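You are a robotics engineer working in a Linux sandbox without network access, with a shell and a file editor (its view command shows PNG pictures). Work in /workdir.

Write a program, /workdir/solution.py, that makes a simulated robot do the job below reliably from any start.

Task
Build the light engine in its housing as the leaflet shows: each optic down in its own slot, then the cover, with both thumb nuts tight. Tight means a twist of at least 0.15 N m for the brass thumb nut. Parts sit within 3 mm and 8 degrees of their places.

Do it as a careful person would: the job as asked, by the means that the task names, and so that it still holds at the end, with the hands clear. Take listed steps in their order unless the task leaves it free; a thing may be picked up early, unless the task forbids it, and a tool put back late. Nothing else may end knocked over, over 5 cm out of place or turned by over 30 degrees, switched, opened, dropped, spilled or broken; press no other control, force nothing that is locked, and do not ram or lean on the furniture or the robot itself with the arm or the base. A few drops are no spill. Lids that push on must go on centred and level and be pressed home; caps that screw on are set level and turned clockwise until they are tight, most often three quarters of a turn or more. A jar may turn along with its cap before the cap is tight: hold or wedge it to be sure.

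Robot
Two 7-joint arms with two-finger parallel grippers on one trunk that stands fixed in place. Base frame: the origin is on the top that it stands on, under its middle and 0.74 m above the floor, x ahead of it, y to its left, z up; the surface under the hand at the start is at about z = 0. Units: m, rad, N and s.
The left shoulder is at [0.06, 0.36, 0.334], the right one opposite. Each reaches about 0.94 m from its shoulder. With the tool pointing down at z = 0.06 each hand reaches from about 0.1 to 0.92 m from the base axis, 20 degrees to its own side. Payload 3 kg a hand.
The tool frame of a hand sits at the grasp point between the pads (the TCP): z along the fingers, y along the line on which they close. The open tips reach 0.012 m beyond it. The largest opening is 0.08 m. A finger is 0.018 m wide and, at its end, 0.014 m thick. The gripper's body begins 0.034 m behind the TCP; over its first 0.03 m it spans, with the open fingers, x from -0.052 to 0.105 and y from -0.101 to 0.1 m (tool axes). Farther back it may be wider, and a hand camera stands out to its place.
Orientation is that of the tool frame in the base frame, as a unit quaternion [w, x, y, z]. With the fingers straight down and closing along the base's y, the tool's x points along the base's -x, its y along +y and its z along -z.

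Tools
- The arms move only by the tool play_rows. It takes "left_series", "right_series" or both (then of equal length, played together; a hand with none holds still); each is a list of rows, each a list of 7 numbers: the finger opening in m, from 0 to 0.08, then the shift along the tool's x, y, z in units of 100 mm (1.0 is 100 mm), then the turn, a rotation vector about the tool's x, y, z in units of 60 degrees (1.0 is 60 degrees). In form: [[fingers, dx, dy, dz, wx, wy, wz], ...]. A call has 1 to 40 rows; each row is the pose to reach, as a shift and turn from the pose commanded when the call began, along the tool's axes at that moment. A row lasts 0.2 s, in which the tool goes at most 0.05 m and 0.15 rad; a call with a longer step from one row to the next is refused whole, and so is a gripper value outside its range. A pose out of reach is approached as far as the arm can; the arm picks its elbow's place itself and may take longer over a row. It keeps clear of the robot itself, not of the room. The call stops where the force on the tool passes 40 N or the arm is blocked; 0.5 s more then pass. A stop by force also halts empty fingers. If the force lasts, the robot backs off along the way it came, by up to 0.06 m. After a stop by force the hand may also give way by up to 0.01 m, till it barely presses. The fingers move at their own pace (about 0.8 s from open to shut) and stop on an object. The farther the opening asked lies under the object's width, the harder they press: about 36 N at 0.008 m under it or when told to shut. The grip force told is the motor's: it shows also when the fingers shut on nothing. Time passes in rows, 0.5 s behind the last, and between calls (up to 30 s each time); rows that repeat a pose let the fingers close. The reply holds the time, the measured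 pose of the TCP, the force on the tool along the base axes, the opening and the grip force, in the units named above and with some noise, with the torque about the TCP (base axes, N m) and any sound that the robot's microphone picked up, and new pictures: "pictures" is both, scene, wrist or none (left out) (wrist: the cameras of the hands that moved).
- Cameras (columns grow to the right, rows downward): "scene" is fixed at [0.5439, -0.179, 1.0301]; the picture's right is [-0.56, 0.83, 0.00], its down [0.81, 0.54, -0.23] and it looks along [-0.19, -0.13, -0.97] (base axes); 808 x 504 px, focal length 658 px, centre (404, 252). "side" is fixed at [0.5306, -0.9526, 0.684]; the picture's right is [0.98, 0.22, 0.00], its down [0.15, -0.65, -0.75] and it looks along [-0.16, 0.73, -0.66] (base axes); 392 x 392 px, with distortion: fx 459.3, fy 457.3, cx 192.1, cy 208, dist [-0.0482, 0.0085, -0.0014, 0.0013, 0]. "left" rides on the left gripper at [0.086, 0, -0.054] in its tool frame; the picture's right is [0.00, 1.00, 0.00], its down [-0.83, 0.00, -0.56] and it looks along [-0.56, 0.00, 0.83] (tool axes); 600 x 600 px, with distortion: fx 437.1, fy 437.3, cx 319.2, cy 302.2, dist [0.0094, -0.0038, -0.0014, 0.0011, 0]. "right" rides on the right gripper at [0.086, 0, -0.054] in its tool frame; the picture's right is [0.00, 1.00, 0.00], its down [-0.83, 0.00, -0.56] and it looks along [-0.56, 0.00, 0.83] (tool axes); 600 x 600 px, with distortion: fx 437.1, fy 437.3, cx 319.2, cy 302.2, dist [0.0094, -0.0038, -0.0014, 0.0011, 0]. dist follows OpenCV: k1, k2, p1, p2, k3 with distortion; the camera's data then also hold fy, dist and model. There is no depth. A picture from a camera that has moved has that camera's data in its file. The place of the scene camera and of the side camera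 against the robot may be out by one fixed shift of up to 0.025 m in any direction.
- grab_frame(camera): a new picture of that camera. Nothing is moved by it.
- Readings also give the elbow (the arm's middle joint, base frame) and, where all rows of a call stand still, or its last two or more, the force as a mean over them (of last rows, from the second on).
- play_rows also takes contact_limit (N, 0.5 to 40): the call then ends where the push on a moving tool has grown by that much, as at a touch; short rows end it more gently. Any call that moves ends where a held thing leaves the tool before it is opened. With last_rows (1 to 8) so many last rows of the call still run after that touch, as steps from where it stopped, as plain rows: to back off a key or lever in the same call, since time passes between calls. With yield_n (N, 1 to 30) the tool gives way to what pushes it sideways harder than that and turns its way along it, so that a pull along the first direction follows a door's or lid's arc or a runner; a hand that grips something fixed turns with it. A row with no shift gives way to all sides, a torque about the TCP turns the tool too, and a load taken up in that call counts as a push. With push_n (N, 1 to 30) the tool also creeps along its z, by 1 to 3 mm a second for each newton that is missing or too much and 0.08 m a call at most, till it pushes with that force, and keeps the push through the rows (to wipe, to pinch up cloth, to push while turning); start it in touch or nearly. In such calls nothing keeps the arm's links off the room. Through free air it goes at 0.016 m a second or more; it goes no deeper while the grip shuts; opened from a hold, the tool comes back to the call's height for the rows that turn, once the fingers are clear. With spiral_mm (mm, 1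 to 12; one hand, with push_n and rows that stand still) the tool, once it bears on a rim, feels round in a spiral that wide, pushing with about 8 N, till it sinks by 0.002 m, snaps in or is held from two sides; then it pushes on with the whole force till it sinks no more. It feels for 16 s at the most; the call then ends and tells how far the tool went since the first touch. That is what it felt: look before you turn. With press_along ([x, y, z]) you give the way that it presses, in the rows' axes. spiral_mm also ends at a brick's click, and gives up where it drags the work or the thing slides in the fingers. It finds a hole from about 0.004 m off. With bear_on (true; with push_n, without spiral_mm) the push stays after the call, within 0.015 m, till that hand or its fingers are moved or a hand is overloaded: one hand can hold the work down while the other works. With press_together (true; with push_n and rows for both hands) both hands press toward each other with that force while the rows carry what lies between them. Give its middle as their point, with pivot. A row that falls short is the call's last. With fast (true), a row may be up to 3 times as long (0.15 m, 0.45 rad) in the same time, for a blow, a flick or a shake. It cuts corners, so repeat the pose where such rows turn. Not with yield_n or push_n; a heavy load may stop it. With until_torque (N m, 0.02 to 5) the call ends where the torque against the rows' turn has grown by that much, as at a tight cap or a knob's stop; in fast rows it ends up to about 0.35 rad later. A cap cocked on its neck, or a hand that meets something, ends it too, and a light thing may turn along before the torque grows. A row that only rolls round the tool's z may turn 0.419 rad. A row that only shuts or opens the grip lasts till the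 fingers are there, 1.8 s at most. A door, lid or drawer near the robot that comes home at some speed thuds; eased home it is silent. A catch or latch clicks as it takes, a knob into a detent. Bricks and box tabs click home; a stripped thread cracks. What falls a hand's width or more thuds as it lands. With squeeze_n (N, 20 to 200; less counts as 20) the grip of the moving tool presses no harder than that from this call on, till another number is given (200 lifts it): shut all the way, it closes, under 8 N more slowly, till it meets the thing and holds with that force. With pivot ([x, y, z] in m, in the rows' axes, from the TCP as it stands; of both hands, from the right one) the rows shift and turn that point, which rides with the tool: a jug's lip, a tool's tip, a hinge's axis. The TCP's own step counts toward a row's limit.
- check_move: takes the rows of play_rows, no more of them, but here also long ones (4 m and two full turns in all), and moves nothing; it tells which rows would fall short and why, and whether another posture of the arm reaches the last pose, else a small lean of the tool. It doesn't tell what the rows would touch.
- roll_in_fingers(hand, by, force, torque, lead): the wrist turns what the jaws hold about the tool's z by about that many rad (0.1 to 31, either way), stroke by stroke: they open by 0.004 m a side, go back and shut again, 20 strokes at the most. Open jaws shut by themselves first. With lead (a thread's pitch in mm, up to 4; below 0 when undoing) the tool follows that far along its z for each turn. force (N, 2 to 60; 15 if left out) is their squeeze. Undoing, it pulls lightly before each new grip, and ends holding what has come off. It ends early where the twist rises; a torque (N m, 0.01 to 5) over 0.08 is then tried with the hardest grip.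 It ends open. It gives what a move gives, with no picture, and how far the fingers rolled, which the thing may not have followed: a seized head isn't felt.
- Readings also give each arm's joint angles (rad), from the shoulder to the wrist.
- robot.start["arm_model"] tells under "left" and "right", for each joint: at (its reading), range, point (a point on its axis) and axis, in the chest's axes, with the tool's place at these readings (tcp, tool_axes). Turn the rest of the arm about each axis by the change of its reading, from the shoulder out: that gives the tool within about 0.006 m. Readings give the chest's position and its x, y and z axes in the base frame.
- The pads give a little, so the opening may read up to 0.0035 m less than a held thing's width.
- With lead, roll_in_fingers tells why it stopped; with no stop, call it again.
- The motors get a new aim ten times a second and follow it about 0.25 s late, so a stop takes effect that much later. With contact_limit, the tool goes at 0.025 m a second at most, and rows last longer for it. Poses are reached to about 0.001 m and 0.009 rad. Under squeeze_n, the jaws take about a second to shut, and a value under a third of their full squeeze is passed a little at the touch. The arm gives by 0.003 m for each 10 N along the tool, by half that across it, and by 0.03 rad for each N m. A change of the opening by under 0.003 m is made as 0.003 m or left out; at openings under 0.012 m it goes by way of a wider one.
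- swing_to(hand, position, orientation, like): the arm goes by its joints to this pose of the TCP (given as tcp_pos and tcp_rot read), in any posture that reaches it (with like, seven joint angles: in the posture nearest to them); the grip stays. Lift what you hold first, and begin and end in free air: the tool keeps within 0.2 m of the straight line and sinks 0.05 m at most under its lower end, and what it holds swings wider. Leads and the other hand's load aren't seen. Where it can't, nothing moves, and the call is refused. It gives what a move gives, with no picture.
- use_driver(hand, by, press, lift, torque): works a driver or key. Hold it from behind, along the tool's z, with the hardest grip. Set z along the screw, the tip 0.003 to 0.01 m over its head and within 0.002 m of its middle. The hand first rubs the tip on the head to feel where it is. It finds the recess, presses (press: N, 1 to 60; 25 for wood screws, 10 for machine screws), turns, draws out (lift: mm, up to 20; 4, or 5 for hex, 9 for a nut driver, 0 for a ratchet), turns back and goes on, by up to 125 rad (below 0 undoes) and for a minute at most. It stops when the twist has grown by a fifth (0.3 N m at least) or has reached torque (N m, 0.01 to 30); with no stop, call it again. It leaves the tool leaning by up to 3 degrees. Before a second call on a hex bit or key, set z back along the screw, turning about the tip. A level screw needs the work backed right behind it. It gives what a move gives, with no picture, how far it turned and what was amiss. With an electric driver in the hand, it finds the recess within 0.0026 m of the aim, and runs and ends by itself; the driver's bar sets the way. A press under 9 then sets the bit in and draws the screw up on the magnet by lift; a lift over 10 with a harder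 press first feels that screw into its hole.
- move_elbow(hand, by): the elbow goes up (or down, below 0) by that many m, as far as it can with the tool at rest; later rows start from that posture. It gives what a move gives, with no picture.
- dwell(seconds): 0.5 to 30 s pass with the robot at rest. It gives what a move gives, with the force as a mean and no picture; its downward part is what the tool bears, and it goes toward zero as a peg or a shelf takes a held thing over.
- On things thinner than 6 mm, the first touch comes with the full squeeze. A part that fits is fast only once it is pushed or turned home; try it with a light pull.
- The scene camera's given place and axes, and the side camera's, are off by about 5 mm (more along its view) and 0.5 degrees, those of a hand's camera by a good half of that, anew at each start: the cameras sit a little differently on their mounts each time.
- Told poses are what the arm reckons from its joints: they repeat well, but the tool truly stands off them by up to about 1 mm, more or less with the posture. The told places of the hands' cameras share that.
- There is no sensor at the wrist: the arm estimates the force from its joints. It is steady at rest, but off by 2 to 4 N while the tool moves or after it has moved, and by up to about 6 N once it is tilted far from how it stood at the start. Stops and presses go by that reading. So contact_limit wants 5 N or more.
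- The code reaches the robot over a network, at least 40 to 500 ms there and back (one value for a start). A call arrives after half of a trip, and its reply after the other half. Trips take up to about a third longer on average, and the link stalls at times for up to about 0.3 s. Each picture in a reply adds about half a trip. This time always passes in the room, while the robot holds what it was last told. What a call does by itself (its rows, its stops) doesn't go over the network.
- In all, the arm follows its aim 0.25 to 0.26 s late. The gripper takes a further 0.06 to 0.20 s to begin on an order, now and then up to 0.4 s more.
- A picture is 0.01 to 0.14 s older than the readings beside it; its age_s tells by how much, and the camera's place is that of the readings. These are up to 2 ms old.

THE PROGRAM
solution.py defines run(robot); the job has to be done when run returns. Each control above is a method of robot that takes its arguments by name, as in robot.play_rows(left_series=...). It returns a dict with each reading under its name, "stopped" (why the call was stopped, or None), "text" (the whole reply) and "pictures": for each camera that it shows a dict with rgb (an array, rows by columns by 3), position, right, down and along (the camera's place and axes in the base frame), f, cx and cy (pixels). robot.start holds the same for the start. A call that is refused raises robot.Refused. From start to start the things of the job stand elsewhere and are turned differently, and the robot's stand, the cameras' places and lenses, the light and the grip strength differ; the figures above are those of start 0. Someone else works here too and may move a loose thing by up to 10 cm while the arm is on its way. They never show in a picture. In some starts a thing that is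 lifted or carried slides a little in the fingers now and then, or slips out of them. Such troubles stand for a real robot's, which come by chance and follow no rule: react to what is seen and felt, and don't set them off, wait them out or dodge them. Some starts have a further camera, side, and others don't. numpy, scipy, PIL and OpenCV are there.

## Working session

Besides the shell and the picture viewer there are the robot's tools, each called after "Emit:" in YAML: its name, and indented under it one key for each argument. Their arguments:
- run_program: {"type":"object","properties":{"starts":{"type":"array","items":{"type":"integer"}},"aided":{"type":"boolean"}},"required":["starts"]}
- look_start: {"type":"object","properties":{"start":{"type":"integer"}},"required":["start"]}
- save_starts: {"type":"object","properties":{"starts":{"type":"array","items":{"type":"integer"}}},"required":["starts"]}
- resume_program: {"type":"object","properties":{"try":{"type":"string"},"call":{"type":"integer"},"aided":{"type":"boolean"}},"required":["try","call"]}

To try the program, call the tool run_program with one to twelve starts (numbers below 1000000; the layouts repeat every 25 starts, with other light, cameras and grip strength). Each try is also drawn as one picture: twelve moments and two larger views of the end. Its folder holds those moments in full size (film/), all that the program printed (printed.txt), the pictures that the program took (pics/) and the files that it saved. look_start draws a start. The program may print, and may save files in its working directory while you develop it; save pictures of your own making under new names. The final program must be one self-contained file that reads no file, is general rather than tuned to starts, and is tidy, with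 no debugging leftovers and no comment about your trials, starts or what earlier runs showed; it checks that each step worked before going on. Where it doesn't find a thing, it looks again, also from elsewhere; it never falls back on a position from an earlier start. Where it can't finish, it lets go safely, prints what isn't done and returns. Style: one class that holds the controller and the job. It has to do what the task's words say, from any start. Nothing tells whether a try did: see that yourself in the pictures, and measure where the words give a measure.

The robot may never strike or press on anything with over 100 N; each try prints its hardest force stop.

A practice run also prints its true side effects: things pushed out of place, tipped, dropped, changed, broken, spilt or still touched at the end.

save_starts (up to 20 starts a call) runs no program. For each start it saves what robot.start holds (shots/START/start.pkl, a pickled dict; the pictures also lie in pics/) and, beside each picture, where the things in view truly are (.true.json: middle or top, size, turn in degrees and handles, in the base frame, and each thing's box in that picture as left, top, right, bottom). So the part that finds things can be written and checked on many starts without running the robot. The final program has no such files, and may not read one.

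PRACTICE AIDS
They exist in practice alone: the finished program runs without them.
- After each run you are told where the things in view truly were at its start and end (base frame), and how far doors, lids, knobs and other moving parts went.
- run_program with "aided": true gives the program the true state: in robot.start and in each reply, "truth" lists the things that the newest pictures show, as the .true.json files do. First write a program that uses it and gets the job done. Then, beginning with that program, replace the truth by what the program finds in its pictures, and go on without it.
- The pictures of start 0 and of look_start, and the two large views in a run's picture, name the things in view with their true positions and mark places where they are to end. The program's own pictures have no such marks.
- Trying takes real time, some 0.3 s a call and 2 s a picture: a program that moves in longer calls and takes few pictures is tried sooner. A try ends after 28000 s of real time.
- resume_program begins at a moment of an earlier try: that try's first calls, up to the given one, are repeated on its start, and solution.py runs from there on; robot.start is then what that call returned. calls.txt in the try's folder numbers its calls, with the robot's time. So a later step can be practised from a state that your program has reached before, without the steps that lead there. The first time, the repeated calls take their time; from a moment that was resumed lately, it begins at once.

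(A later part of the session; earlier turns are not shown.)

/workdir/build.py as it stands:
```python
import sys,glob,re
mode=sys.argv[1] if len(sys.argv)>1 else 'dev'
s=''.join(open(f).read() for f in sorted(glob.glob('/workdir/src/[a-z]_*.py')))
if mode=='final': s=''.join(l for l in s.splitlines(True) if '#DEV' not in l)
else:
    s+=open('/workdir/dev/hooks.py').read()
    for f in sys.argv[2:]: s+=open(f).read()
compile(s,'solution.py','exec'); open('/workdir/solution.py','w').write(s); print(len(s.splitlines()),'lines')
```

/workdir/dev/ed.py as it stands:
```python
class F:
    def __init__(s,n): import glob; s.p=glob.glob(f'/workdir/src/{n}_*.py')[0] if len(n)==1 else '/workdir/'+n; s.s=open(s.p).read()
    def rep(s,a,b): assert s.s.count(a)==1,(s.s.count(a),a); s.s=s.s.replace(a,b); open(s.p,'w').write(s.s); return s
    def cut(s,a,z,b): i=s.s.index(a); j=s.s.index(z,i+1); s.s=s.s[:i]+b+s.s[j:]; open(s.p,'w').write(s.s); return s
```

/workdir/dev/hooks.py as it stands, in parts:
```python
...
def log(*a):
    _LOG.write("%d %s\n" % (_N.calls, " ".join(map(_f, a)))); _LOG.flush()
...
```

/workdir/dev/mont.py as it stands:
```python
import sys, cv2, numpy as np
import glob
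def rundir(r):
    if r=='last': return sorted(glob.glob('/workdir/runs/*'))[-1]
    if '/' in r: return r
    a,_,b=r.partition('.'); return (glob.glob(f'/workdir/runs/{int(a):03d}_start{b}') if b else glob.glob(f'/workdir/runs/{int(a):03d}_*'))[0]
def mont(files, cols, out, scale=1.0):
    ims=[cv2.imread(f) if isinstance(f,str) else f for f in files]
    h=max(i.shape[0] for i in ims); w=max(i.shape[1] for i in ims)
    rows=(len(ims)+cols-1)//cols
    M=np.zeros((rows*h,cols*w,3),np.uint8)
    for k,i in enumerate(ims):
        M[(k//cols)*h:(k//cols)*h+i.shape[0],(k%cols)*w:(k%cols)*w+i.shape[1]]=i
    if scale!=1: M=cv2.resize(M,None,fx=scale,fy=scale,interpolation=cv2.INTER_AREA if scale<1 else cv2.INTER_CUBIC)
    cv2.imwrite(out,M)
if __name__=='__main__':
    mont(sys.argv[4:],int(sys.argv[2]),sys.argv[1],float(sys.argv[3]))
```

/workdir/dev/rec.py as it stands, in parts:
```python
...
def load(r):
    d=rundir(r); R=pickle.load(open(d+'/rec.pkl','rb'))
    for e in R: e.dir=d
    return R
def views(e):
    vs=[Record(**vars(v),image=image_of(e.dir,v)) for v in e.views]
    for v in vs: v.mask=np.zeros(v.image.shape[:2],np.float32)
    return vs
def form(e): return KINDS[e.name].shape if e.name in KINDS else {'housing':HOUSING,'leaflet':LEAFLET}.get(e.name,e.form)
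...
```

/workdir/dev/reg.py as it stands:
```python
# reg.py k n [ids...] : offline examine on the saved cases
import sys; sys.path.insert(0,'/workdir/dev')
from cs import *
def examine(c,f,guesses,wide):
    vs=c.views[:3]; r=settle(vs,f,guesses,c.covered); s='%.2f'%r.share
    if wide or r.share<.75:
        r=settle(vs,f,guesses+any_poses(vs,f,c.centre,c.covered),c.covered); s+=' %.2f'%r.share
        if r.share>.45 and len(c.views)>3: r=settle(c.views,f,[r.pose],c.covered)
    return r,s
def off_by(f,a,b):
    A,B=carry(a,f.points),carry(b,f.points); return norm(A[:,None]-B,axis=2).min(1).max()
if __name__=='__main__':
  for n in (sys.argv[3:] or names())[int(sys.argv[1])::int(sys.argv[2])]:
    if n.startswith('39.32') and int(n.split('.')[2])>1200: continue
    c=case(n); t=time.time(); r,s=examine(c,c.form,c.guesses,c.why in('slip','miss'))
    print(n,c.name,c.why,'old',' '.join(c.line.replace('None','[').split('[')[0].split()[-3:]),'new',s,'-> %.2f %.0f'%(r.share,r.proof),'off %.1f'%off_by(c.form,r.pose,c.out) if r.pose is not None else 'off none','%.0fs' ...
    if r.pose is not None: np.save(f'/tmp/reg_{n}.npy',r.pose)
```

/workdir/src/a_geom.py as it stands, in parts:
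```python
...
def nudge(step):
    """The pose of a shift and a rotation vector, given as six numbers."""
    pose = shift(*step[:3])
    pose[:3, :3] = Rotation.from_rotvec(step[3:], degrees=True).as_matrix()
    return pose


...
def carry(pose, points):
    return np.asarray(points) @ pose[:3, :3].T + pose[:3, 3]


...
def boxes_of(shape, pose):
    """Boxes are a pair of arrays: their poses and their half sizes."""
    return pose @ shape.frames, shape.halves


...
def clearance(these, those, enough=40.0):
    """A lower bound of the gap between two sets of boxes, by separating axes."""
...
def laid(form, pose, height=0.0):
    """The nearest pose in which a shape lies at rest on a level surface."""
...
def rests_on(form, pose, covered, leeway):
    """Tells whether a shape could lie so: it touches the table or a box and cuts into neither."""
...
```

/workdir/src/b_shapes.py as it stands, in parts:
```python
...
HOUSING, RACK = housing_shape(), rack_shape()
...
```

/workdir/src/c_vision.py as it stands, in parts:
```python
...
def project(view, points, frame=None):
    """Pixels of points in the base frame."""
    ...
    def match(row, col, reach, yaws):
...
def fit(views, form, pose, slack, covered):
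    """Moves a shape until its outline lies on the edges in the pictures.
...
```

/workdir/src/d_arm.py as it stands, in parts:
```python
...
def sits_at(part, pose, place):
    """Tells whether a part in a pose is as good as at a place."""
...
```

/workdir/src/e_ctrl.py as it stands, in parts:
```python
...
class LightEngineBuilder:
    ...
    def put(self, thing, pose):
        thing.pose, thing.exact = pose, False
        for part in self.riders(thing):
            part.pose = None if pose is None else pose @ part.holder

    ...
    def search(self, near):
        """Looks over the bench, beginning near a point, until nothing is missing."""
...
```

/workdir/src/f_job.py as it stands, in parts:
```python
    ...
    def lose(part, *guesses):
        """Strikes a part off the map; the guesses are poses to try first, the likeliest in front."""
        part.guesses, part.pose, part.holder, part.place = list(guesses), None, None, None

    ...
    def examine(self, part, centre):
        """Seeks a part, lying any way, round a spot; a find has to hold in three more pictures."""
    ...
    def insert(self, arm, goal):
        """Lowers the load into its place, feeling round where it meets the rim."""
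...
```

```bash
cd /workdir && cat > dev/zerr.py <<'EOF'
import glob,re,sys,numpy as np
for f in sorted(sum((glob.glob('/workdir/runs/%03d_start*/log.txt'%int(r)) for r in sys.argv[1:]),[])):
    zs=[];rk=[];st=[]
    for l in open(f):
        m=re.match(r'\d+ (examined [a-z ]+ \d|rack) (\S+) (\S+) \[\S+ \S+ (\S+) \| (\S+) (\S+)',l)
        if m and float(m[2])>.6 and abs(float(m[4]))<5 and abs(float(m[5]))+abs(float(m[6]))<6:
            if m[1]=='rack':
                if int(m[3])>300: rk.append(float(m[4]))
            else: zs.append(float(m[4]))
        m=re.match(r'\d+ seat [a-z ]+ \d .*\[\S+ \S+ (\S+) \|',l)
        if m: st.append(float(m[1]))
    r=lambda a:'%.1f..%.1f'%(min(a),max(a)) if a else '-'
    print(f.split('/')[-2].replace('_start','.')[1:],'ex',r(zs),'rack',r(rk),'seat',r(st),end=' || ')
EOF
python3 dev/zerr.py 43 46 50; echo; ls dev/cases | wc -l; cat dev/neg.py
```

```text
43.50 ex -1.7..0.4 rack -1.8..-0.9 seat -1.4..1.4 || 43.52 ex -0.9..0.9 rack -0.3..0.3 seat -1.8..1.6 || 43.55 ex -0.2..0.9 rack -0.4..0.7 seat -2.0..2.0 || 43.57 ex 0.2..0.7 rack 0.2..0.7 seat -1.8..1.8 || 43.61 ex -0.7..0.1 rack -0.7..-0.2 seat -1.0..1.4 || 43.63 ex 0.1..1.4 rack -0.3..0.3 seat -1.9..1.5 || 43.64 ex -0.0..0.5 rack -0.1..0.5 seat -1.4..1.5 || 43.68 ex -0.3..0.5 rack -0.6..0.2 seat -2.0..1.4 || 43.70 ex - rack -0.3..0.2 seat -1.5..1.6 || 43.71 ex -0.1..-0.1 rack -0.5..0.2 seat -0.4..0.8 || 43.72 ex 0.2..0.2 rack -0.7..-0.3 seat -0.8..2.1 || 43.76 ex -0.2..0.7 rack -0.6..0.5 seat -1.3..1.1 || 46.53 ex -0.5..-0.3 rack 0.1..0.7 seat -0.8..2.7 || 46.54 ex -0.0..0.0 rack -0.1..0.5 seat -1.7..1.3 || 46.56 ex -0.7..0.0 rack -0.9..-0.2 seat -1.8..1.1 || 46.58 ex -0.6..-0.0 rack -0.1..0.5 seat -1.0..0.6 || 46.59 ex -0.1..0.0 rack -0.1..0.5 seat -1.9..2.3 || 46.60 ex -0.1..0.3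 rack -0.4..0.2 seat -1.4..6.2 || 46.62 ex 0.1..0.7 rack -0.1..0.5 seat -1.5..1.0 || 46.65 ex 0.4..0.4 rack -0.1..0.4 seat -1.3..1.4 || 46.66 ex -0.1..0.3 rack -0.2..0.3 seat -3.7..0.5 || 46.67 ex -0.1..0.3 rack -0.3..0.2 seat -1.3..0.6 || 46.69 ex 0.1..0.1 rack -0.3..0.3 seat -1.3..0.7 || 46.73 ex -0.7..0.7 rack -0.2..0.1 seat -1.9..1.7 || 50.101 ex -0.7..0.5 rack -0.9..0.4 seat -1.8..1.1 || 50.74 ex -0.6..1.8 rack -0.6..-0.2 seat -0.7..1.9 || 50.75 ex 0.2..0.7 rack -0.3..0.5 seat -2.1..1.7 || 50.77 ex 0.0..0.0 rack -0.4..0.1 seat -0.6..2.0 || 50.80 ex -0.3..0.3 rack -1.1..-0.0 seat -1.5..3.7 || 50.82 ex 0.3..0.3 rack -1.0..-0.2 seat -1.4..2.6 || 50.86 ex -0.3..0.5 rack -1.6..0.1 seat -0.9..2.0 || 50.88 ex -0.9..0.3 rack 0.5..0.9 seat -2.1..3.3 || 50.89 ex -1.0..-0.9 rack -1.2..0.3 seat -0.2..2.8 || 50.93 ex -1.2..-0.2 rack -0.8..-0.2 seat -1.4..2.5 || 50.95 ex - rack -0.6..-0.0 seat -1.4..1.4 || 50.96 ex - rack -0.7..-0.2 seat -1.5..1.2 || 
164
import sys; sys.path.insert(0,'/workdir/dev')
from reg import *
jobs=[(n,p) for n,ps_ in (('43.71.422',('red panel','pink splitter','mirror','lens array')),('43.55.91',('green panel','blue panel','yellow splitter','relay lens','ultraviolet filter','converter','nut','condenser')),('39.32.249',('red panel','yellow splitter','nut','objective')),('39.37.427',('blue panel','converter','prism','relay lens'))) for p in ps_]
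for n,p in jobs[int(sys.argv[1])::2]:
    c=case(n); f=KINDS[p].shape
    H=np.concatenate([k.shape.halves for k in KINDS.values() if same_hue(k.shape.tint,f.tint)]+[LEAFLET.halves,[(11,11,5.5)]])
    sel=(norm(c.filled[1][:,None]-H,axis=2)<.01).any(1); own=boxes_of(c.form,np.load(f'/tmp/reg_{n}.npy'))
    c.views=[masked(v,f,joined([c.framed,own]),joined([c.filled,own]),(c.filled[0][sel],c.filled[1][sel])) for v in c.views]; c.covered=joined([c.covered,own])
    r,s=examine(c,f,[],True); print(n,p,s,'%.2f %.0f'%(r.share,r.proof),'FALSE'*bool(convincing(f,r) and r.proof>15),carry(inv(c.housing)@r.pose,f.middle) if r.pose is not None else'',flush=True)
```

```bash
cd /workdir && cat > dev/cal5.py <<'EOF'
import sys,re,os; sys.path.insert(0,'/workdir/dev')
os.environ['OMP_NUM_THREADS']=os.environ['OPENBLAS_NUM_THREADS']='1'
from rec import *
from scipy.optimize import least_squares
for runs in sys.argv[1:]:
    run=runs.split('+')[0]
    R=load(run)
    if len(glob.glob(R[0].dir+'/pics/*.png'))<20: continue
    es=[e for e in R if e.op=='fit' and e.name=='housing' and e.slack[3]==.3][:9]
    ms=[]
    for e in es: ms+=fit(views(e),HOUSING,e.out,(1,1,1,.3,.3,.3),e.covered).matches
    start=es[-1].out
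    fm=[]; seen=set()
    for e in [e for e in R if e.op=='fit' and e.call<es[0].call and e.views[-1].tool is not None]:
        for v in views(e):
            if v.call not in seen:
                seen.add(v.call); r=fit([v],HOUSING,start,(3,3,3,.3,.3,.7),es[0].covered)
                if r.support>.6 and r.count>100: fm+=r.matches
    def solve(ms,per):
        doubt=np.array([3,3,4,.3,.3,.3,30,30,1,.1,.1,3]+[per or 1e-4]*3*len(ms))
        def misses(g):
            mount,pose=nudge(g[:6]),start@nudge(g[6:12]); out=[]
            for i,m in enumerate(ms):
                v=m.view
                out.append((project(v,carry(pose,m.points)+g[12+3*i:15+3*i],v.told@mount)-m.pixels)*m.normals)
            return np.concatenate([g/doubt,.5*np.concatenate(out).sum(axis=1)])
        return least_squares(misses,np.zeros(len(doubt)),x_scale=doubt).x
    G=[solve(ms,0),solve(ms,.4),solve(ms+fm,0),solve(ms+fm,.4)]
    cases=[]
    for r in runs.split('+'):
        Rr=load(r)
        for l in open(Rr[0].dir+'/log.txt'):
            m=re.match(r'(\d+) (examined|candidate) ([a-z ]+) 3 ',l)
            if m:
                c=[e for e in Rr if e.op=='fit' and e.call==int(m[1]) and e.name==m[3]]
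                if not c: continue
                e=max(c,key=lambda e:e.support*e.count)
                if e.support>.7 and abs(carry(e.out,form(e).points)[:,2].min())<6 and np.abs(e.out[2,:3]).max()>.998 and norm(inv(e.views[0].told)@e.views[0].frame-nudge(G[0][:6]))<.3 and norm(inv(e.views[-1].told)@e.views[-1].frame-nudge(G[0][:6]))<.3 and not any(e is x for x in cases): cases.append(e)
    out=[]
    for g in G:
        zs=[]
        for e in cases[:8]:
            vs=views(e)
            for v in vs: v.frame=v.told@nudge(g[:6])
            f=form(e); p=laid(f,e.out); r=fit(vs,f,p,(2,2,2.5,0,0,1),e.covered); zs.append((r.pose[2,3]-p[2,3],r.support))
        if zs: zs=np.array(zs); out.append('z %.1f..%.1f s %.3f'%(zs[:,0].min(),zs[:,0].max(),zs[:,1].mean()))
    print(runs,len(cases),len(fm),' | '.join(out),flush=True)
EOF
(python3 dev/cal5.py 50.89+53.89 50.101 50.75 50.82 50.74 43.50 43.63 46.73 > /tmp/a.txt 2>&1 &  python3 dev/cal5.py 50.80 50.86 50.88 50.93 43.52 43.55 46.56 46.58 46.60 46.62 > /tmp/b.txt 2>&1; wait); cat /tmp/a.txt /tmp/b.txt
```

```text
50.89+53.89 11 3 z -3.3..-0.8 s 0.849 | z -2.7..-0.8 s 0.932 | z -3.0..-0.4 s 0.784 | z -2.8..-0.4 s 0.831
50.101 2 3 z -0.7..-0.6 s 0.981 | z -0.4..-0.3 s 0.978 | z -0.7..-0.5 s 0.978 | z -0.4..-0.2 s 0.974
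50.75 6 3 z 0.2..1.6 s 0.826 | z 0.2..1.5 s 0.820 | z 0.2..1.5 s 0.824 | z 0.3..1.7 s 0.823
50.82 1 3 z 0.3..0.3 s 0.834 | z 0.4..0.4 s 0.836 | z 0.3..0.3 s 0.832 | z 0.4..0.4 s 0.823
50.74 3 3 z -0.6..1.0 s 0.861 | z -0.5..1.1 s 0.865 | z -0.6..1.0 s 0.863 | z -0.5..1.2 s 0.864
43.50 0 3 
43.63 0 3 
46.73 0 3 
50.80 1 3 z -0.5..-0.5 s 0.925 | z -0.4..-0.4 s 0.928 | z -0.5..-0.5 s 0.928 | z -0.4..-0.4 s 0.930
50.86 2 3 z -0.7..1.1 s 0.814 | z -0.8..1.2 s 0.813 | z -0.7..1.1 s 0.808 | z -0.7..1.2 s 0.813
50.88 3 3 z -0.9..1.4 s 0.760 | z -0.5..1.4 s 0.759 | z -0.7..1.4 s 0.755 | z -0.5..1.4 s 0.755
50.93 2 3 z -0.8..-0.5 s 0.899 | z -0.5..-0.3 s 0.899 | z -0.9..-0.5 s 0.901 | z -0.6..-0.2 s 0.894
43.52 0 3 
43.55 0 3 
46.56 1 3 z -0.6..-0.6 s 0.948 | z -0.7..-0.7 s 0.949 | z -0.7..-0.7 s 0.948 | z -0.8..-0.8 s 0.948
46.58 5 3 z -1.2..-0.0 s 0.892 | z -1.0..0.2 s 0.890 | z -1.1..-0.0 s 0.890 | z -1.0..0.2 s 0.892
46.60 7 3 z -5.7..1.7 s 0.779 | z -5.9..1.6 s 0.782 | z -5.7..1.8 s 0.778 | z -5.8..1.7 s 0.779
46.62 2 3 z 0.7..1.9 s 0.811 | z 0.7..2.0 s 0.805 | z 0.6..1.9 s 0.806 | z 0.7..2.0 s 0.807
```

```bash
cd /workdir && python3 - <<'EOF'
import sys; sys.path.insert(0,'dev')
from ed import F
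F('a').cut('def rests_on(','\n\n\n','''def rests_on(form, pose, covered, leeway):
    """Tells whether a shape could lie so: it touches the table or a box and cuts into neither.

    The table gets more leeway, as its height is known only through the arm's own reckoning.
    """
    frames, halves = boxes_of(form, pose)
    height = .6 * carry(pose, form.points)[:, 2].min()
    large = [array[covered[1].max(axis=1) > 8] for array in covered]
    return (min(height, clearance((frames, form.cores), large) + 1) > -leeway
            and min(height, clearance((frames, halves), covered)) < leeway)''')
d=F('d')
d.rep("def sits_at(part, pose, place):","def sits_at(part, pose, place, leeway=0.0):")
d.rep("    near = norm(carry(pose, part.form.middle) - carry(place, part.form.middle)) < part.form.doubt\n","    near = norm(carry(pose, part.form.middle) - carry(place, part.form.middle)) < part.form.doubt + leeway\n")
f=F('f')
f.rep("if sits_at(part, pose, rest)), pose)","if sits_at(part, pose, rest, 1.7)), pose)")
f.cut('        if thing.pose is None:\n            self.search(last','    # -------- planning','''        sighted = None
        if thing.pose is None:
            self.search(last[:3, 3])
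            if thing.pose is not None and thing.guesses:
                sighted = thing.pose
                spots.insert(0, carry(sighted, thing.form.middle))
                self.lose(thing, *thing.guesses, sighted)
        for spot in spots:
            if thing.pose is None:
                self.examine(thing, spot)
        if thing.pose is None:
            if sighted is None:
                raise LookupError(f"the {thing.name} is not to be found")
            self.put(thing, sighted)

''')
EOF
ls /tmp/reg*.txt dev/*.txt 2>/dev/null; cat dev/dry2.sh dev/dry4.sh; python3 build.py dev
```

```text
#!/bin/bash
cd /workdir; export OMP_NUM_THREADS=1 OPENBLAS_NUM_THREADS=1
timeout 560 python3 dev/dry.py "list($1)[0::2]" $2 > /tmp/a.txt 2>&1 &  timeout 560 python3 dev/dry.py "list($1)[1::2]" $2 > /tmp/b.txt 2>&1; wait; sort -n /tmp/a.txt /tmp/b.txt
#!/bin/bash
cd /workdir; export OMP_NUM_THREADS=1 OPENBLAS_NUM_THREADS=1
timeout 560 python3 dev/dry3.py "list($1)[0::2]" $2 > /tmp/a.txt 2>&1 &  timeout 560 python3 dev/dry3.py "list($1)[1::2]" $2 > /tmp/b.txt 2>&1; wait; sort -n /tmp/a.txt /tmp/b.txt
2097 lines
```

Emit:
run_program:
  starts: [105,111,114,78,79,81,83,84,85,87,90,91]

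```text
start 105: the program ran to its end; ended at 1923 s after 890 calls; force stops 0; side effects: none; picture: runs/054_start105/film.png
truly, at the start (base frame, m): ultraviolet filter middle [0.408, -0.373, 0.027], turned -27.0 degrees; lens array middle [0.364, -0.459, 0.027], turned -27.0 degrees; lens array middle [0.438, -0.46, 0.027], turned -27.0 degrees; polarising converter middle [0.481, -0.375, 0.027], turned -27.0 degrees; condenser middle [0.394, -0.546, 0.027], turned -27.0 degrees; yellow colour splitter middle [0.423, -0.489, 0.027], turned -27.0 degrees; pink colour splitter middle [0.379, -0.43, 0.027], turned -27.0 degrees; fold mirror middle [0.335, -0.516, 0.027], turned -27.0 degrees; fold mirror middle [0.467, -0.403, 0.027], turned -27.0 degrees; fold mirror middle [0.423, -0.345, 0.027], turned -27.0 degrees; relay lens middle [0.394, -0.402, 0.027], turned -27.0 degrees; blue picture panel middle [0.452, -0.432, 0.034], turned -27.0 degrees; green picture panel middle [0.35, -0.487, 0.034], turned -27.0 degrees; red picture panel middle [0.409, -0.517, 0.034], turned -27.0 degrees; cross prism middle [0.17, -0.277, 0.017], turned -159.0 degrees; flanged objective middle [0.266, -0.366, 0.02], turned -5.0 degrees
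truly, at the end (base frame, m): ultraviolet filter middle [0.209, -0.029, 0.031], turned 45.0 degrees; lens array middle [0.226, -0.046, 0.031], turned 45.0 degrees; lens array middle [0.243, -0.063, 0.031], turned 45.0 degrees; polarising converter middle [0.26, -0.08, 0.031], turned 45.0 degrees; condenser middle [0.278, -0.098, 0.031], turned 45.0 degrees; yellow colour splitter middle [0.309, -0.129, 0.031], turned 90.0 degrees; pink colour splitter middle [0.346, -0.166, 0.031], turned 90.0 degrees; fold mirror middle [0.26, -0.176, 0.031], turned 90.0 degrees; fold mirror middle [0.384, -0.203, 0.031], turned 90.0 degrees; fold mirror middle [0.336, -0.252, 0.031], turned 0.0 degrees; relay lens middle [0.359, -0.228, 0.031], turned -45.0 degrees; blue picture panel middle [0.281, -0.197, 0.038], turned 45.0 degrees; green picture panel middle [0.315, -0.197, 0.038], turned -45.0 degrees; red picture panel middle [0.315, -0.232, 0.038], turned 45.0 degrees; cross prism middle [0.298, -0.214, 0.029], turned 135.0 degrees; flanged objective middle [0.26, -0.252, 0.032], turned -45.0 degrees
All optics sit in their slots, the cover is on and both thumb nuts are tight.

start 111: the program ran to its end; ended at 2187 s after 833 calls; force stops 0; side effects: none; picture: runs/054_start111/film.png
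truly, at the start (base frame, m): ultraviolet filter middle [0.545, -0.289, 0.027], turned -48.0 degrees; lens array middle [0.473, -0.353, 0.027], turned -48.0 degrees; lens array middle [0.541, -0.381, 0.027], turned -48.0 degrees; polarising converter middle [0.612, -0.317, 0.027], turned -48.0 degrees; condenser middle [0.469, -0.445, 0.027], turned -48.0 degrees; yellow colour splitter middle [0.517, -0.403, 0.027], turned -48.0 degrees; pink colour splitter middle [0.497, -0.332, 0.027], turned -48.0 degrees; fold mirror middle [0.425, -0.396, 0.027], turned -48.0 degrees; fold mirror middle [0.589, -0.339, 0.027], turned -48.0 degrees; fold mirror middle [0.568, -0.268, 0.027], turned -48.0 degrees; relay lens middle [0.521, -0.311, 0.027], turned -48.0 degrees; blue picture panel middle [0.565, -0.36, 0.034], turned -48.0 degrees; green picture panel middle [0.449, -0.375, 0.034], turned -48.0 degrees; red picture panel middle [0.493, -0.424, 0.034], turned -48.0 degrees; cross prism middle [0.349, -0.375, 0.017], turned -9.0 degrees; flanged objective middle [0.356, -0.05, 0.02], turned -139.0 degrees
truly, at the end (base frame, m): ultraviolet filter middle [0.209, -0.029, 0.031], turned 45.0 degrees; lens array middle [0.226, -0.046, 0.031], turned 45.0 degrees; lens array middle [0.243, -0.063, 0.031], turned 45.0 degrees; polarising converter middle [0.26, -0.08, 0.031], turned 45.0 degrees; condenser middle [0.278, -0.098, 0.031], turned 45.0 degrees; yellow colour splitter middle [0.309, -0.129, 0.031], turned 90.0 degrees; pink colour splitter middle [0.345, -0.166, 0.031], turned -90.0 degrees; fold mirror middle [0.26, -0.176, 0.031], turned -90.0 degrees; fold mirror middle [0.383, -0.204, 0.031], turned -90.0 degrees; fold mirror middle [0.335,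 -0.251, 0.031], turned 0.0 degrees; relay lens middle [0.359, -0.228, 0.031], turned -45.0 degrees; blue picture panel middle [0.281, -0.197, 0.038], turned 45.0 degrees; green picture panel middle [0.314, -0.197, 0.038], turned -45.0 degrees; red picture panel middle [0.315, -0.231, 0.038], turned 45.0 degrees; cross prism middle [0.297, -0.214, 0.029], turned 45.0 degrees; flanged objective middle [0.26, -0.252, 0.032], turned -45.0 degrees
All optics sit in their slots, the cover is on and both thumb nuts are tight.

start 114: the program ran to its end; ended at 1826 s after 815 calls; force stops 0; side effects: none; picture: runs/054_start114/film.png
truly, at the start (base frame, m): ultraviolet filter middle [0.582, -0.378, 0.027], turned -78.0 degrees; lens array middle [0.488, -0.397, 0.027], turned -78.0 degrees; lens array middle [0.533, -0.455, 0.027], turned -78.0 degrees; polarising converter middle [0.627, -0.436, 0.027], turned -78.0 degrees; condenser middle [0.439, -0.475, 0.027], turned -78.0 degrees; yellow colour splitter middle [0.501, -0.462, 0.027], turned -78.0 degrees; pink colour splitter middle [0.519, -0.391, 0.027], turned -78.0 degrees; fold mirror middle [0.425, -0.411, 0.027], turned -78.0 degrees; fold mirror middle [0.595, -0.442, 0.027], turned -78.0 degrees; fold mirror middle [0.613, -0.371, 0.027], turned -78.0 degrees; relay lens middle [0.55, -0.384, 0.027], turned -78.0 degrees; blue picture panel middle [0.564, -0.449, 0.034], turned -78.0 degrees; green picture panel middle [0.456, -0.404, 0.034], turned -78.0 degrees; red picture panel middle [0.47, -0.468, 0.034], turned -78.0 degrees; cross prism middle [0.229, -0.416, 0.017], turned 65.0 degrees; flanged objective middle [0.161, -0.246, 0.02], turned -81.0 degrees
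truly, at the end (base frame, m): ultraviolet filter middle [0.244, -0.064, 0.031], turned 45.0 degrees; lens array middle [0.261, -0.082, 0.031], turned 45.0 degrees; lens array middle [0.277, -0.098, 0.031], turned 45.0 degrees; polarising converter middle [0.295, -0.115, 0.031], turned 45.0 degrees; condenser middle [0.313, -0.134, 0.031], turned 45.0 degrees; yellow colour splitter middle [0.343, -0.164, 0.031], turned -90.0 degrees; pink colour splitter middle [0.381, -0.201, 0.031], turned -90.0 degrees; fold mirror middle [0.296, -0.212, 0.031], turned -90.0 degrees; fold mirror middle [0.418, -0.239, 0.031], turned -90.0 degrees; fold mirror middle [0.37, -0.288, 0.031], turned 0.0 degrees; relay lens middle [0.395, -0.264, 0.031], turned -45.0 degrees; blue picture panel middle [0.316, -0.232, 0.038], turned -135.0 degrees; green picture panel middle [0.35, -0.232, 0.038], turned -45.0 degrees; red picture panel middle [0.35, -0.267, 0.038], turned 45.0 degrees; cross prism middle [0.333, -0.25, 0.029], turned 45.0 degrees; flanged objective middle [0.295, -0.287, 0.032], turned -45.0 degrees
All optics sit in their slots, the cover is on and both thumb nuts are tight.

start 78: the program ran to its end; ended at 1986 s after 821 calls; force stops 0; side effects: none; picture: runs/054_start78/film.png
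truly, at the start (base frame, m): ultraviolet filter middle [0.538, -0.34, 0.027], turned -40.0 degrees; lens array middle [0.476, -0.414, 0.027], turned -40.0 degrees; lens array middle [0.547, -0.432, 0.027], turned -40.0 degrees; polarising converter middle [0.609, -0.358, 0.027], turned -40.0 degrees; condenser middle [0.485, -0.505, 0.027], turned -40.0 degrees; yellow colour splitter middle [0.526, -0.456, 0.027], turned -40.0 degrees; pink colour splitter middle [0.497, -0.389, 0.027], turned -40.0 degrees; fold mirror middle [0.435, -0.463, 0.027], turned -40.0 degrees; fold mirror middle [0.588, -0.383, 0.027], turned -40.0 degrees; fold mirror middle [0.558, -0.316, 0.027], turned -40.0 degrees; relay lens middle [0.517, -0.365, 0.027], turned -40.0 degrees; blue picture panel middle [0.568, -0.407, 0.034], turned -40.0 degrees; green picture panel middle [0.455, -0.438, 0.034], turned -40.0 degrees; red picture panel middle [0.506, -0.481, 0.034], turned -40.0 degrees; cross prism middle [0.095, 0.11, 0.017], turned -124.0 degrees; flanged objective middle [0.179, -0.2, 0.02], turned -36.0 degrees
truly, at the end (base frame, m): ultraviolet filter middle [0.28, -0.1, 0.031], turned 45.0 degrees; lens array middle [0.296, -0.117, 0.031], turned 45.0 degrees; lens array middle [0.314, -0.134, 0.031], turned 45.0 degrees; polarising converter middle [0.33, -0.151, 0.031], turned 45.0 degrees; condenser middle [0.349, -0.169, 0.031], turned 45.0 degrees; yellow colour splitter middle [0.379, -0.199, 0.031], turned -90.0 degrees; pink colour splitter middle [0.417, -0.237, 0.031], turned -90.0 degrees; fold mirror middle [0.331, -0.247, 0.031], turned -90.0 degrees; fold mirror middle [0.454, -0.275, 0.031], turned -91.0 degrees; fold mirror middle [0.406, -0.323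, 0.031], turned 0.0 degrees; relay lens middle [0.43, -0.299, 0.031], turned -45.0 degrees; blue picture panel middle [0.352, -0.268, 0.038], turned 45.0 degrees; green picture panel middle [0.385, -0.268, 0.038], turned -45.0 degrees; red picture panel middle [0.386, -0.302, 0.038], turned 45.0 degrees; cross prism middle [0.369, -0.285, 0.029], turned 135.0 degrees; flanged objective middle [0.331, -0.322, 0.032], turned -45.0 degrees
All optics sit in their slots, the cover is on and both thumb nuts are tight.

start 79: the program ran to its end; ended at 1600 s after 772 calls; force stops 2, the hardest at 64 N; side effects: none; picture: runs/054_start79/film.png
truly, at the start (base frame, m): ultraviolet filter middle [0.62, -0.369, 0.027], turned -78.0 degrees; lens array middle [0.526, -0.389, 0.027], turned -78.0 degrees; lens array middle [0.571, -0.447, 0.027], turned -78.0 degrees; polarising converter middle [0.665, -0.427, 0.027], turned -78.0 degrees; condenser middle [0.477, -0.466, 0.027], turned -78.0 degrees; yellow colour splitter middle [0.539, -0.453, 0.027], turned -78.0 degrees; pink colour splitter middle [0.557, -0.382, 0.027], turned -78.0 degrees; fold mirror middle [0.463, -0.402, 0.027], turned -78.0 degrees; fold mirror middle [0.633, -0.434, 0.027], turned -78.0 degrees; fold mirror middle [0.651, -0.363, 0.027], turned -78.0 degrees; relay lens middle [0.589, -0.376, 0.027], turned -78.0 degrees; blue picture panel middle [0.602, -0.44, 0.034], turned -78.0 degrees; green picture panel middle [0.495, -0.395, 0.034], turned -78.0 degrees; red picture panel middle [0.508, -0.46, 0.034], turned -78.0 degrees; cross prism middle [0.163, -0.225, 0.017], turned 178.0 degrees; flanged objective middle [0.257, -0.406, 0.02], turned -94.0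 degrees
truly, at the end (base frame, m): ultraviolet filter middle [0.28, -0.1, 0.031], turned 45.0 degrees; lens array middle [0.297, -0.117, 0.031], turned 45.0 degrees; lens array middle [0.313, -0.133, 0.031], turned 45.0 degrees; polarising converter middle [0.331, -0.151, 0.031], turned 45.0 degrees; condenser middle [0.348, -0.169, 0.031], turned 45.0 degrees; yellow colour splitter middle [0.379, -0.2, 0.031], turned -90.0 degrees; pink colour splitter middle [0.417, -0.237, 0.031], turned -90.0 degrees; fold mirror middle [0.331, -0.248, 0.031], turned -90.0 degrees; fold mirror middle [0.454, -0.274, 0.031], turned -90.0 degrees; fold mirror middle [0.406, -0.323, 0.031], turned 0.0 degrees; relay lens middle [0.43, -0.298, 0.031], turned -45.0 degrees; blue picture panel middle [0.351, -0.268, 0.038], turned -135.0 degrees; green picture panel middle [0.385, -0.268, 0.038], turned -45.0 degrees; red picture panel middle [0.386, -0.302, 0.038], turned -135.0 degrees; cross prism middle [0.368, -0.285, 0.029], turned -135.0 degrees; flanged objective middle [0.331, -0.323, 0.032], turned -45.0 degrees
All optics sit in their slots, the cover is on and both thumb nuts are tight.

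start 81: the program ran to its end; ended at 1648 s after 765 calls; force stops 1, the hardest at 40 N; side effects: none; picture: runs/054_start81/film.png
truly, at the start (base frame, m): ultraviolet filter middle [0.555, -0.405, 0.027], turned -40.0 degrees; lens array middle [0.493, -0.478, 0.027], turned -40.0 degrees; lens array middle [0.564, -0.496, 0.027], turned -40.0 degrees; polarising converter middle [0.626, -0.423, 0.027], turned -40.0 degrees; condenser middle [0.502, -0.569, 0.027], turned -40.0 degrees; yellow colour splitter middle [0.543, -0.521, 0.027], turned -40.0 degrees; pink colour splitter middle [0.513, -0.454, 0.027], turned -40.0 degrees; fold mirror middle [0.452, -0.527, 0.027], turned -40.0 degrees; fold mirror middle [0.605, -0.447, 0.027], turned -40.0 degrees; fold mirror middle [0.575, -0.38, 0.027], turned -40.0 degrees; relay lens middle [0.534, -0.429, 0.027], turned -40.0 degrees; blue picture panel middle [0.585, -0.472, 0.034], turned -40.0 degrees; green picture panel middle [0.472, -0.502, 0.034], turned -40.0 degrees; red picture panel middle [0.523, -0.545, 0.034], turned -40.0 degrees; cross prism middle [0.411, -0.114, 0.017], turned -153.0 degrees; flanged objective middle [0.345, -0.046, 0.02], turned 106.0 degrees
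truly, at the end (base frame, m): ultraviolet filter middle [0.279, -0.1, 0.031], turned 45.0 degrees; lens array middle [0.296, -0.117, 0.031], turned 45.0 degrees; lens array middle [0.313, -0.134, 0.031], turned 45.0 degrees; polarising converter middle [0.33, -0.15, 0.031], turned 45.0 degrees; condenser middle [0.349, -0.169, 0.031], turned 45.0 degrees; yellow colour splitter middle [0.379, -0.2, 0.031], turned 90.0 degrees; pink colour splitter middle [0.416, -0.237, 0.031], turned -90.0 degrees; fold mirror middle [0.331, -0.248, 0.031], turned 90.0 degrees; fold mirror middle [0.454, -0.274, 0.031], turned -90.0 degrees; fold mirror middle [0.406, -0.322, 0.031], turned 0.0 degrees; relay lens middle [0.43, -0.299, 0.031], turned -45.0 degrees; blue picture panel middle [0.352, -0.268, 0.038], turned 45.0 degrees; green picture panel middle [0.385, -0.268, 0.038], turned -45.0 degrees; red picture panel middle [0.385, -0.302, 0.038], turned 45.0 degrees; cross prism middle [0.368, -0.286, 0.029], turned -135.0 degrees; flanged objective middle [0.331, -0.323, 0.032], turned -45.0 degrees
All optics sit in their slots, the cover is on and both thumb nuts are tight.

start 83: the program ran to its end; ended at 2569 s after 1094 calls; force stops 0; side effects: none; picture: runs/054_start83/film.png
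truly, at the start (base frame, m): ultraviolet filter middle [0.49, -0.413, 0.027], turned -18.0 degrees; lens array middle [0.461, -0.504, 0.027], turned -18.0 degrees; lens array middle [0.534, -0.494, 0.027], turned -18.0 degrees; polarising converter middle [0.563, -0.403, 0.027], turned -18.0 degrees; condenser middle [0.504, -0.585, 0.027], turned -18.0 degrees; yellow colour splitter middle [0.524, -0.525, 0.027], turned -18.0 degrees; pink colour splitter middle [0.471, -0.474, 0.027], turned -18.0 degrees; fold mirror middle [0.442, -0.565, 0.027], turned -18.0 degrees; fold mirror middle [0.553, -0.433, 0.027], turned -18.0 degrees; fold mirror middle [0.5, -0.383, 0.027], turned -18.0 degrees; relay lens middle [0.481, -0.443, 0.027], turned -18.0 degrees; blue picture panel middle [0.543, -0.464, 0.034], turned -18.0 degrees; green picture panel middle [0.451, -0.535, 0.034], turned -18.0 degrees; red picture panel middle [0.514, -0.555, 0.034], turned -18.0 degrees; cross prism middle [0.223, -0.371, 0.017], turned -132.0 degrees; flanged objective middle [0.204, -0.148, 0.02], turned 62.0 degrees
truly, at the end (base frame, m): ultraviolet filter middle [0.28, -0.1, 0.031], turned 45.0 degrees; lens array middle [0.297, -0.117, 0.031], turned 45.0 degrees; lens array middle [0.313, -0.134, 0.031], turned 45.0 degrees; polarising converter middle [0.331, -0.151, 0.031], turned 45.0 degrees; condenser middle [0.349, -0.169, 0.031], turned 45.0 degrees; yellow colour splitter middle [0.379, -0.2, 0.031], turned 90.0 degrees; pink colour splitter middle [0.417, -0.237, 0.031], turned 90.0 degrees; fold mirror middle [0.331, -0.248, 0.031], turned 90.0 degrees; fold mirror middle [0.454, -0.275, 0.031], turned 90.0 degrees; fold mirror middle [0.406, -0.322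, 0.031], turned -1.0 degrees; relay lens middle [0.43, -0.298, 0.031], turned -45.0 degrees; blue picture panel middle [0.352, -0.268, 0.038], turned 45.0 degrees; green picture panel middle [0.385, -0.269, 0.038], turned -45.0 degrees; red picture panel middle [0.386, -0.302, 0.038], turned 45.0 degrees; cross prism middle [0.369, -0.285, 0.029], turned -135.0 degrees; flanged objective middle [0.331, -0.322, 0.032], turned -45.0 degrees
Stopped: no hand can get at the nut. Not done: nut.

start 84: the program ran to its end; ended at 1512 s after 751 calls; force stops 0; side effects: none; picture: runs/054_start84/film.png
truly, at the start (base frame, m): ultraviolet filter middle [0.55, -0.403, 0.027], turned -66.0 degrees; lens array middle [0.462, -0.443, 0.027], turned -66.0 degrees; lens array middle [0.519, -0.49, 0.027], turned -66.0 degrees; polarising converter middle [0.606, -0.45, 0.027], turned -66.0 degrees; condenser middle [0.431, -0.529, 0.027], turned -66.0 degrees; yellow colour splitter middle [0.49, -0.503, 0.027], turned -66.0 degrees; pink colour splitter middle [0.491, -0.429, 0.027], turned -66.0 degrees; fold mirror middle [0.404, -0.469, 0.027], turned -66.0 degrees; fold mirror middle [0.577, -0.463, 0.027], turned -66.0 degrees; fold mirror middle [0.579, -0.39, 0.027], turned -66.0 degrees; relay lens middle [0.52, -0.416, 0.027], turned -66.0 degrees; blue picture panel middle [0.548, -0.476, 0.034], turned -66.0 degrees; green picture panel middle [0.433, -0.456, 0.034], turned -66.0 degrees; red picture panel middle [0.46, -0.516, 0.034], turned -66.0 degrees; cross prism middle [0.115, -0.201, 0.017], turned 54.0 degrees; flanged objective middle [0.04, -0.133, 0.02], turned 26.0 degrees
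truly, at the end (base frame, m): ultraviolet filter middle [0.279, -0.1, 0.031], turned 45.0 degrees; lens array middle [0.297, -0.117, 0.031], turned 45.0 degrees; lens array middle [0.313, -0.134, 0.031], turned 45.0 degrees; polarising converter middle [0.33, -0.151, 0.031], turned 45.0 degrees; condenser middle [0.349, -0.17, 0.031], turned 45.0 degrees; yellow colour splitter middle [0.379, -0.2, 0.031], turned -90.0 degrees; pink colour splitter middle [0.416, -0.237, 0.031], turned -90.0 degrees; fold mirror middle [0.331, -0.247, 0.031], turned -90.0 degrees; fold mirror middle [0.454, -0.275, 0.031], turned -90.0 degrees; fold mirror middle [0.406, -0.322, 0.031], turned 0.0 degrees; relay lens middle [0.43, -0.299, 0.031], turned -45.0 degrees; blue picture panel middle [0.351, -0.268, 0.038], turned -135.0 degrees; green picture panel middle [0.386, -0.268, 0.038], turned -45.0 degrees; red picture panel middle [0.385, -0.302, 0.038], turned 45.0 degrees; cross prism middle [0.368, -0.286, 0.029], turned 45.0 degrees; flanged objective middle [0.331, -0.323, 0.032], turned -45.0 degrees
All optics sit in their slots, the cover is on and both thumb nuts are tight.

start 85: the program ran to its end; ended at 2030 s after 749 calls; force stops 0; side effects: none; picture: runs/054_start85/film.png
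truly, at the start (base frame, m): ultraviolet filter middle [0.493, -0.424, 0.027], turned -30.0 degrees; lens array middle [0.445, -0.507, 0.027], turned -30.0 degrees; lens array middle [0.518, -0.512, 0.027], turned -30.0 degrees; polarising converter middle [0.566, -0.43, 0.027], turned -30.0 degrees; condenser middle [0.469, -0.595, 0.027], turned -30.0 degrees; yellow colour splitter middle [0.502, -0.54, 0.027], turned -30.0 degrees; pink colour splitter middle [0.461, -0.479, 0.027], turned -30.0 degrees; fold mirror middle [0.412, -0.562, 0.027], turned -30.0 degrees; fold mirror middle [0.55, -0.457, 0.027], turned -30.0 degrees; fold mirror middle [0.509, -0.396, 0.027], turned -30.0 degrees; relay lens middle [0.477, -0.452, 0.027], turned -30.0 degrees; blue picture panel middle [0.534, -0.485, 0.034], turned -30.0 degrees; green picture panel middle [0.429, -0.534, 0.034], turned -30.0 degrees; red picture panel middle [0.485, -0.568, 0.034], turned -30.0 degrees; cross prism middle [0.476, -0.157, 0.017], turned -77.0 degrees; flanged objective middle [0.329, -0.444, 0.02], turned 22.0 degrees
truly, at the end (base frame, m): ultraviolet filter middle [0.279, -0.1, 0.031], turned 45.0 degrees; lens array middle [0.297, -0.117, 0.031], turned 45.0 degrees; lens array middle [0.313, -0.134, 0.031], turned 45.0 degrees; polarising converter middle [0.33, -0.151, 0.031], turned 45.0 degrees; condenser middle [0.349, -0.169, 0.031], turned 45.0 degrees; yellow colour splitter middle [0.379, -0.2, 0.031], turned 90.0 degrees; pink colour splitter middle [0.417, -0.237, 0.031], turned 90.0 degrees; fold mirror middle [0.331, -0.247, 0.031], turned 90.0 degrees; fold mirror middle [0.454, -0.275, 0.031], turned -90.0 degrees; fold mirror middle [0.406, -0.322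, 0.031], turned 0.0 degrees; relay lens middle [0.43, -0.299, 0.031], turned -45.0 degrees; blue picture panel middle [0.352, -0.268, 0.038], turned 45.0 degrees; green picture panel middle [0.386, -0.268, 0.038], turned -45.0 degrees; red picture panel middle [0.385, -0.301, 0.038], turned 45.0 degrees; cross prism middle [0.369, -0.285, 0.029], turned -45.0 degrees; flanged objective middle [0.331, -0.323, 0.032], turned -45.0 degrees
All optics sit in their slots, the cover is on and both thumb nuts are tight.

start 87: the program ran to its end; ended at 1769 s after 740 calls; force stops 0; side effects: none; picture: runs/054_start87/film.png
truly, at the start (base frame, m): ultraviolet filter middle [0.592, -0.405, 0.027], turned -62.0 degrees; lens array middle [0.506, -0.45, 0.027], turned -62.0 degrees; lens array middle [0.565, -0.493, 0.027], turned -62.0 degrees; polarising converter middle [0.65, -0.449, 0.027], turned -62.0 degrees; condenser middle [0.48, -0.538, 0.027], turned -62.0 degrees; yellow colour splitter middle [0.537, -0.508, 0.027], turned -62.0 degrees; pink colour splitter middle [0.535, -0.435, 0.027], turned -62.0 degrees; fold mirror middle [0.45, -0.479, 0.027], turned -62.0 degrees; fold mirror middle [0.622, -0.464, 0.027], turned -62.0 degrees; fold mirror middle [0.62, -0.391, 0.027], turned -62.0 degrees; relay lens middle [0.563, -0.42, 0.027], turned -62.0 degrees; blue picture panel middle [0.594, -0.479, 0.034], turned -62.0 degrees; green picture panel middle [0.478, -0.464, 0.034], turned -62.0 degrees; red picture panel middle [0.509, -0.523, 0.034], turned -62.0 degrees; cross prism middle [0.063, -0.209, 0.017], turned -22.0 degrees; flanged objective middle [0.285, -0.497, 0.02], turned 124.0 degrees
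truly, at the end (base frame, m): ultraviolet filter middle [0.279, -0.1, 0.031], turned 45.0 degrees; lens array middle [0.297, -0.117, 0.031], turned 45.0 degrees; lens array middle [0.313, -0.134, 0.031], turned 45.0 degrees; polarising converter middle [0.33, -0.151, 0.031], turned 45.0 degrees; condenser middle [0.349, -0.169, 0.031], turned 45.0 degrees; yellow colour splitter middle [0.379, -0.2, 0.031], turned -90.0 degrees; pink colour splitter middle [0.417, -0.237, 0.031], turned -90.0 degrees; fold mirror middle [0.331, -0.248, 0.031], turned -90.0 degrees; fold mirror middle [0.454, -0.275, 0.031], turned -90.0 degrees; fold mirror middle [0.406, -0.322, 0.031], turned 0.0 degrees; relay lens middle [0.43, -0.299, 0.031], turned -45.0 degrees; blue picture panel middle [0.352, -0.268, 0.038], turned -135.0 degrees; green picture panel middle [0.385, -0.268, 0.038], turned -45.0 degrees; red picture panel middle [0.385, -0.302, 0.038], turned 45.0 degrees; cross prism middle [0.368, -0.285, 0.029], turned -45.0 degrees; flanged objective middle [0.331, -0.322, 0.032], turned -45.0 degrees
All optics sit in their slots, the cover is on and both thumb nuts are tight.

start 90: the program ran to its end; ended at 1981 s after 824 calls; force stops 0; side effects: none; picture: runs/054_start90/film.png
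truly, at the start (base frame, m): ultraviolet filter middle [0.606, -0.372, 0.027], turned -54.0 degrees; lens array middle [0.528, -0.428, 0.027], turned -54.0 degrees; lens array middle [0.592, -0.463, 0.027], turned -54.0 degrees; polarising converter middle [0.67, -0.407, 0.027], turned -54.0 degrees; condenser middle [0.514, -0.519, 0.027], turned -54.0 degrees; yellow colour splitter middle [0.566, -0.482, 0.027], turned -54.0 degrees; pink colour splitter middle [0.554, -0.409, 0.027], turned -54.0 degrees; fold mirror middle [0.476, -0.465, 0.027], turned -54.0 degrees; fold mirror middle [0.644, -0.426, 0.027], turned -54.0 degrees; fold mirror middle [0.632, -0.353, 0.027], turned -54.0 degrees; relay lens middle [0.58, -0.391, 0.027], turned -54.0 degrees; blue picture panel middle [0.618, -0.444, 0.034], turned -54.0 degrees; green picture panel middle [0.502, -0.447, 0.034], turned -54.0 degrees; red picture panel middle [0.54, -0.5, 0.034], turned -54.0 degrees; cross prism middle [0.091, -0.202, 0.017], turned 147.0 degrees; flanged objective middle [0.241, -0.185, 0.02], turned 23.0 degrees
truly, at the end (base frame, m): ultraviolet filter middle [0.279, -0.1, 0.031], turned 45.0 degrees; lens array middle [0.296, -0.117, 0.031], turned 45.0 degrees; lens array middle [0.313, -0.134, 0.031], turned -135.0 degrees; polarising converter middle [0.331, -0.151, 0.031], turned 45.0 degrees; condenser middle [0.349, -0.169, 0.031], turned 45.0 degrees; yellow colour splitter middle [0.379, -0.2, 0.031], turned -90.0 degrees; pink colour splitter middle [0.416, -0.237, 0.031], turned -90.0 degrees; fold mirror middle [0.331, -0.247, 0.031], turned -90.0 degrees; fold mirror middle [0.454, -0.275, 0.031], turned -90.0 degrees; fold mirror middle [0.406, -0.323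, 0.031], turned 0.0 degrees; relay lens middle [0.43, -0.299, 0.031], turned -45.0 degrees; blue picture panel middle [0.352, -0.268, 0.038], turned -135.0 degrees; green picture panel middle [0.386, -0.268, 0.038], turned -45.0 degrees; red picture panel middle [0.386, -0.302, 0.038], turned 45.0 degrees; cross prism middle [0.369, -0.285, 0.029], turned 135.0 degrees; flanged objective middle [0.331, -0.322, 0.032], turned -45.0 degrees
solution.py:1658: UserWarning: Gimbal lock detected. Setting third angle to zero since it is not possible to uniquely determine all angles.
  yield self.plan(takes, [pose @ inv(rest) @ end for pose in poses if serves(pose)])
All optics sit in their slots, the cover is on and both thumb nuts are tight.

start 91: the program ran to its end; ended at 2424 s after 987 calls; force stops 0; side effects: none; picture: runs/054_start91/film.png
truly, at the start (base frame, m): ultraviolet filter middle [0.641, -0.342, 0.027], turned -54.0 degrees; lens array middle [0.564, -0.399, 0.027], turned -54.0 degrees; lens array middle [0.629, -0.434, 0.027], turned -54.0 degrees; polarising converter middle [0.706, -0.376, 0.027], turned -54.0 degrees; condenser middle [0.552, -0.491, 0.027], turned -54.0 degrees; yellow colour splitter middle [0.603, -0.453, 0.027], turned -54.0 degrees; pink colour splitter middle [0.59, -0.38, 0.027], turned -54.0 degrees; fold mirror middle [0.513, -0.437, 0.027], turned -54.0 degrees; fold mirror middle [0.681, -0.395, 0.027], turned -54.0 degrees; fold mirror middle [0.667, -0.323, 0.027], turned -54.0 degrees; relay lens middle [0.616, -0.361, 0.027], turned -54.0 degrees; blue picture panel middle [0.655, -0.415, 0.034], turned -54.0 degrees; green picture panel middle [0.538, -0.418, 0.034], turned -54.0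 degrees; red picture panel middle [0.578, -0.472, 0.034], turned -54.0 degrees; cross prism middle [0.117, 0.001, 0.017], turned -44.0 degrees; flanged objective middle [0.172, -0.243, 0.02], turned -49.0 degrees
truly, at the end (base frame, m): ultraviolet filter middle [0.28, -0.1, 0.031], turned 45.0 degrees; lens array middle [0.297, -0.116, 0.031], turned 45.0 degrees; lens array middle [0.314, -0.134, 0.031], turned 45.0 degrees; polarising converter middle [0.33, -0.151, 0.031], turned 45.0 degrees; condenser middle [0.349, -0.169, 0.031], turned 45.0 degrees; yellow colour splitter middle [0.379, -0.2, 0.031], turned -90.0 degrees; pink colour splitter middle [0.416, -0.237, 0.031], turned -90.0 degrees; fold mirror middle [0.331, -0.248, 0.031], turned -90.0 degrees; fold mirror middle [0.454, -0.275, 0.031], turned -90.0 degrees; fold mirror middle [0.406, -0.323, 0.031], turned 0.0 degrees; relay lens middle [0.43, -0.299, 0.031], turned -45.0 degrees; blue picture panel middle [0.351, -0.268, 0.038], turned -135.0 degrees; green picture panel middle [0.386, -0.268, 0.038], turned -45.0 degrees; red picture panel middle [0.386, -0.302, 0.038], turned 45.0 degrees; cross prism middle [0.368, -0.285, 0.029], turned -135.0 degrees; flanged objective middle [0.331, -0.322, 0.032], turned -45.0 degrees
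solution.py:2035: UserWarning: Gimbal lock detected. Setting third angle to zero since it is not possible to uniquely determine all angles.
  _LOG.write("%d %s\n" % (_N.calls, " ".join(map(_f, a)))); _LOG.flush()
All optics sit in their slots, the cover is on and both thumb nuts are tight.
```

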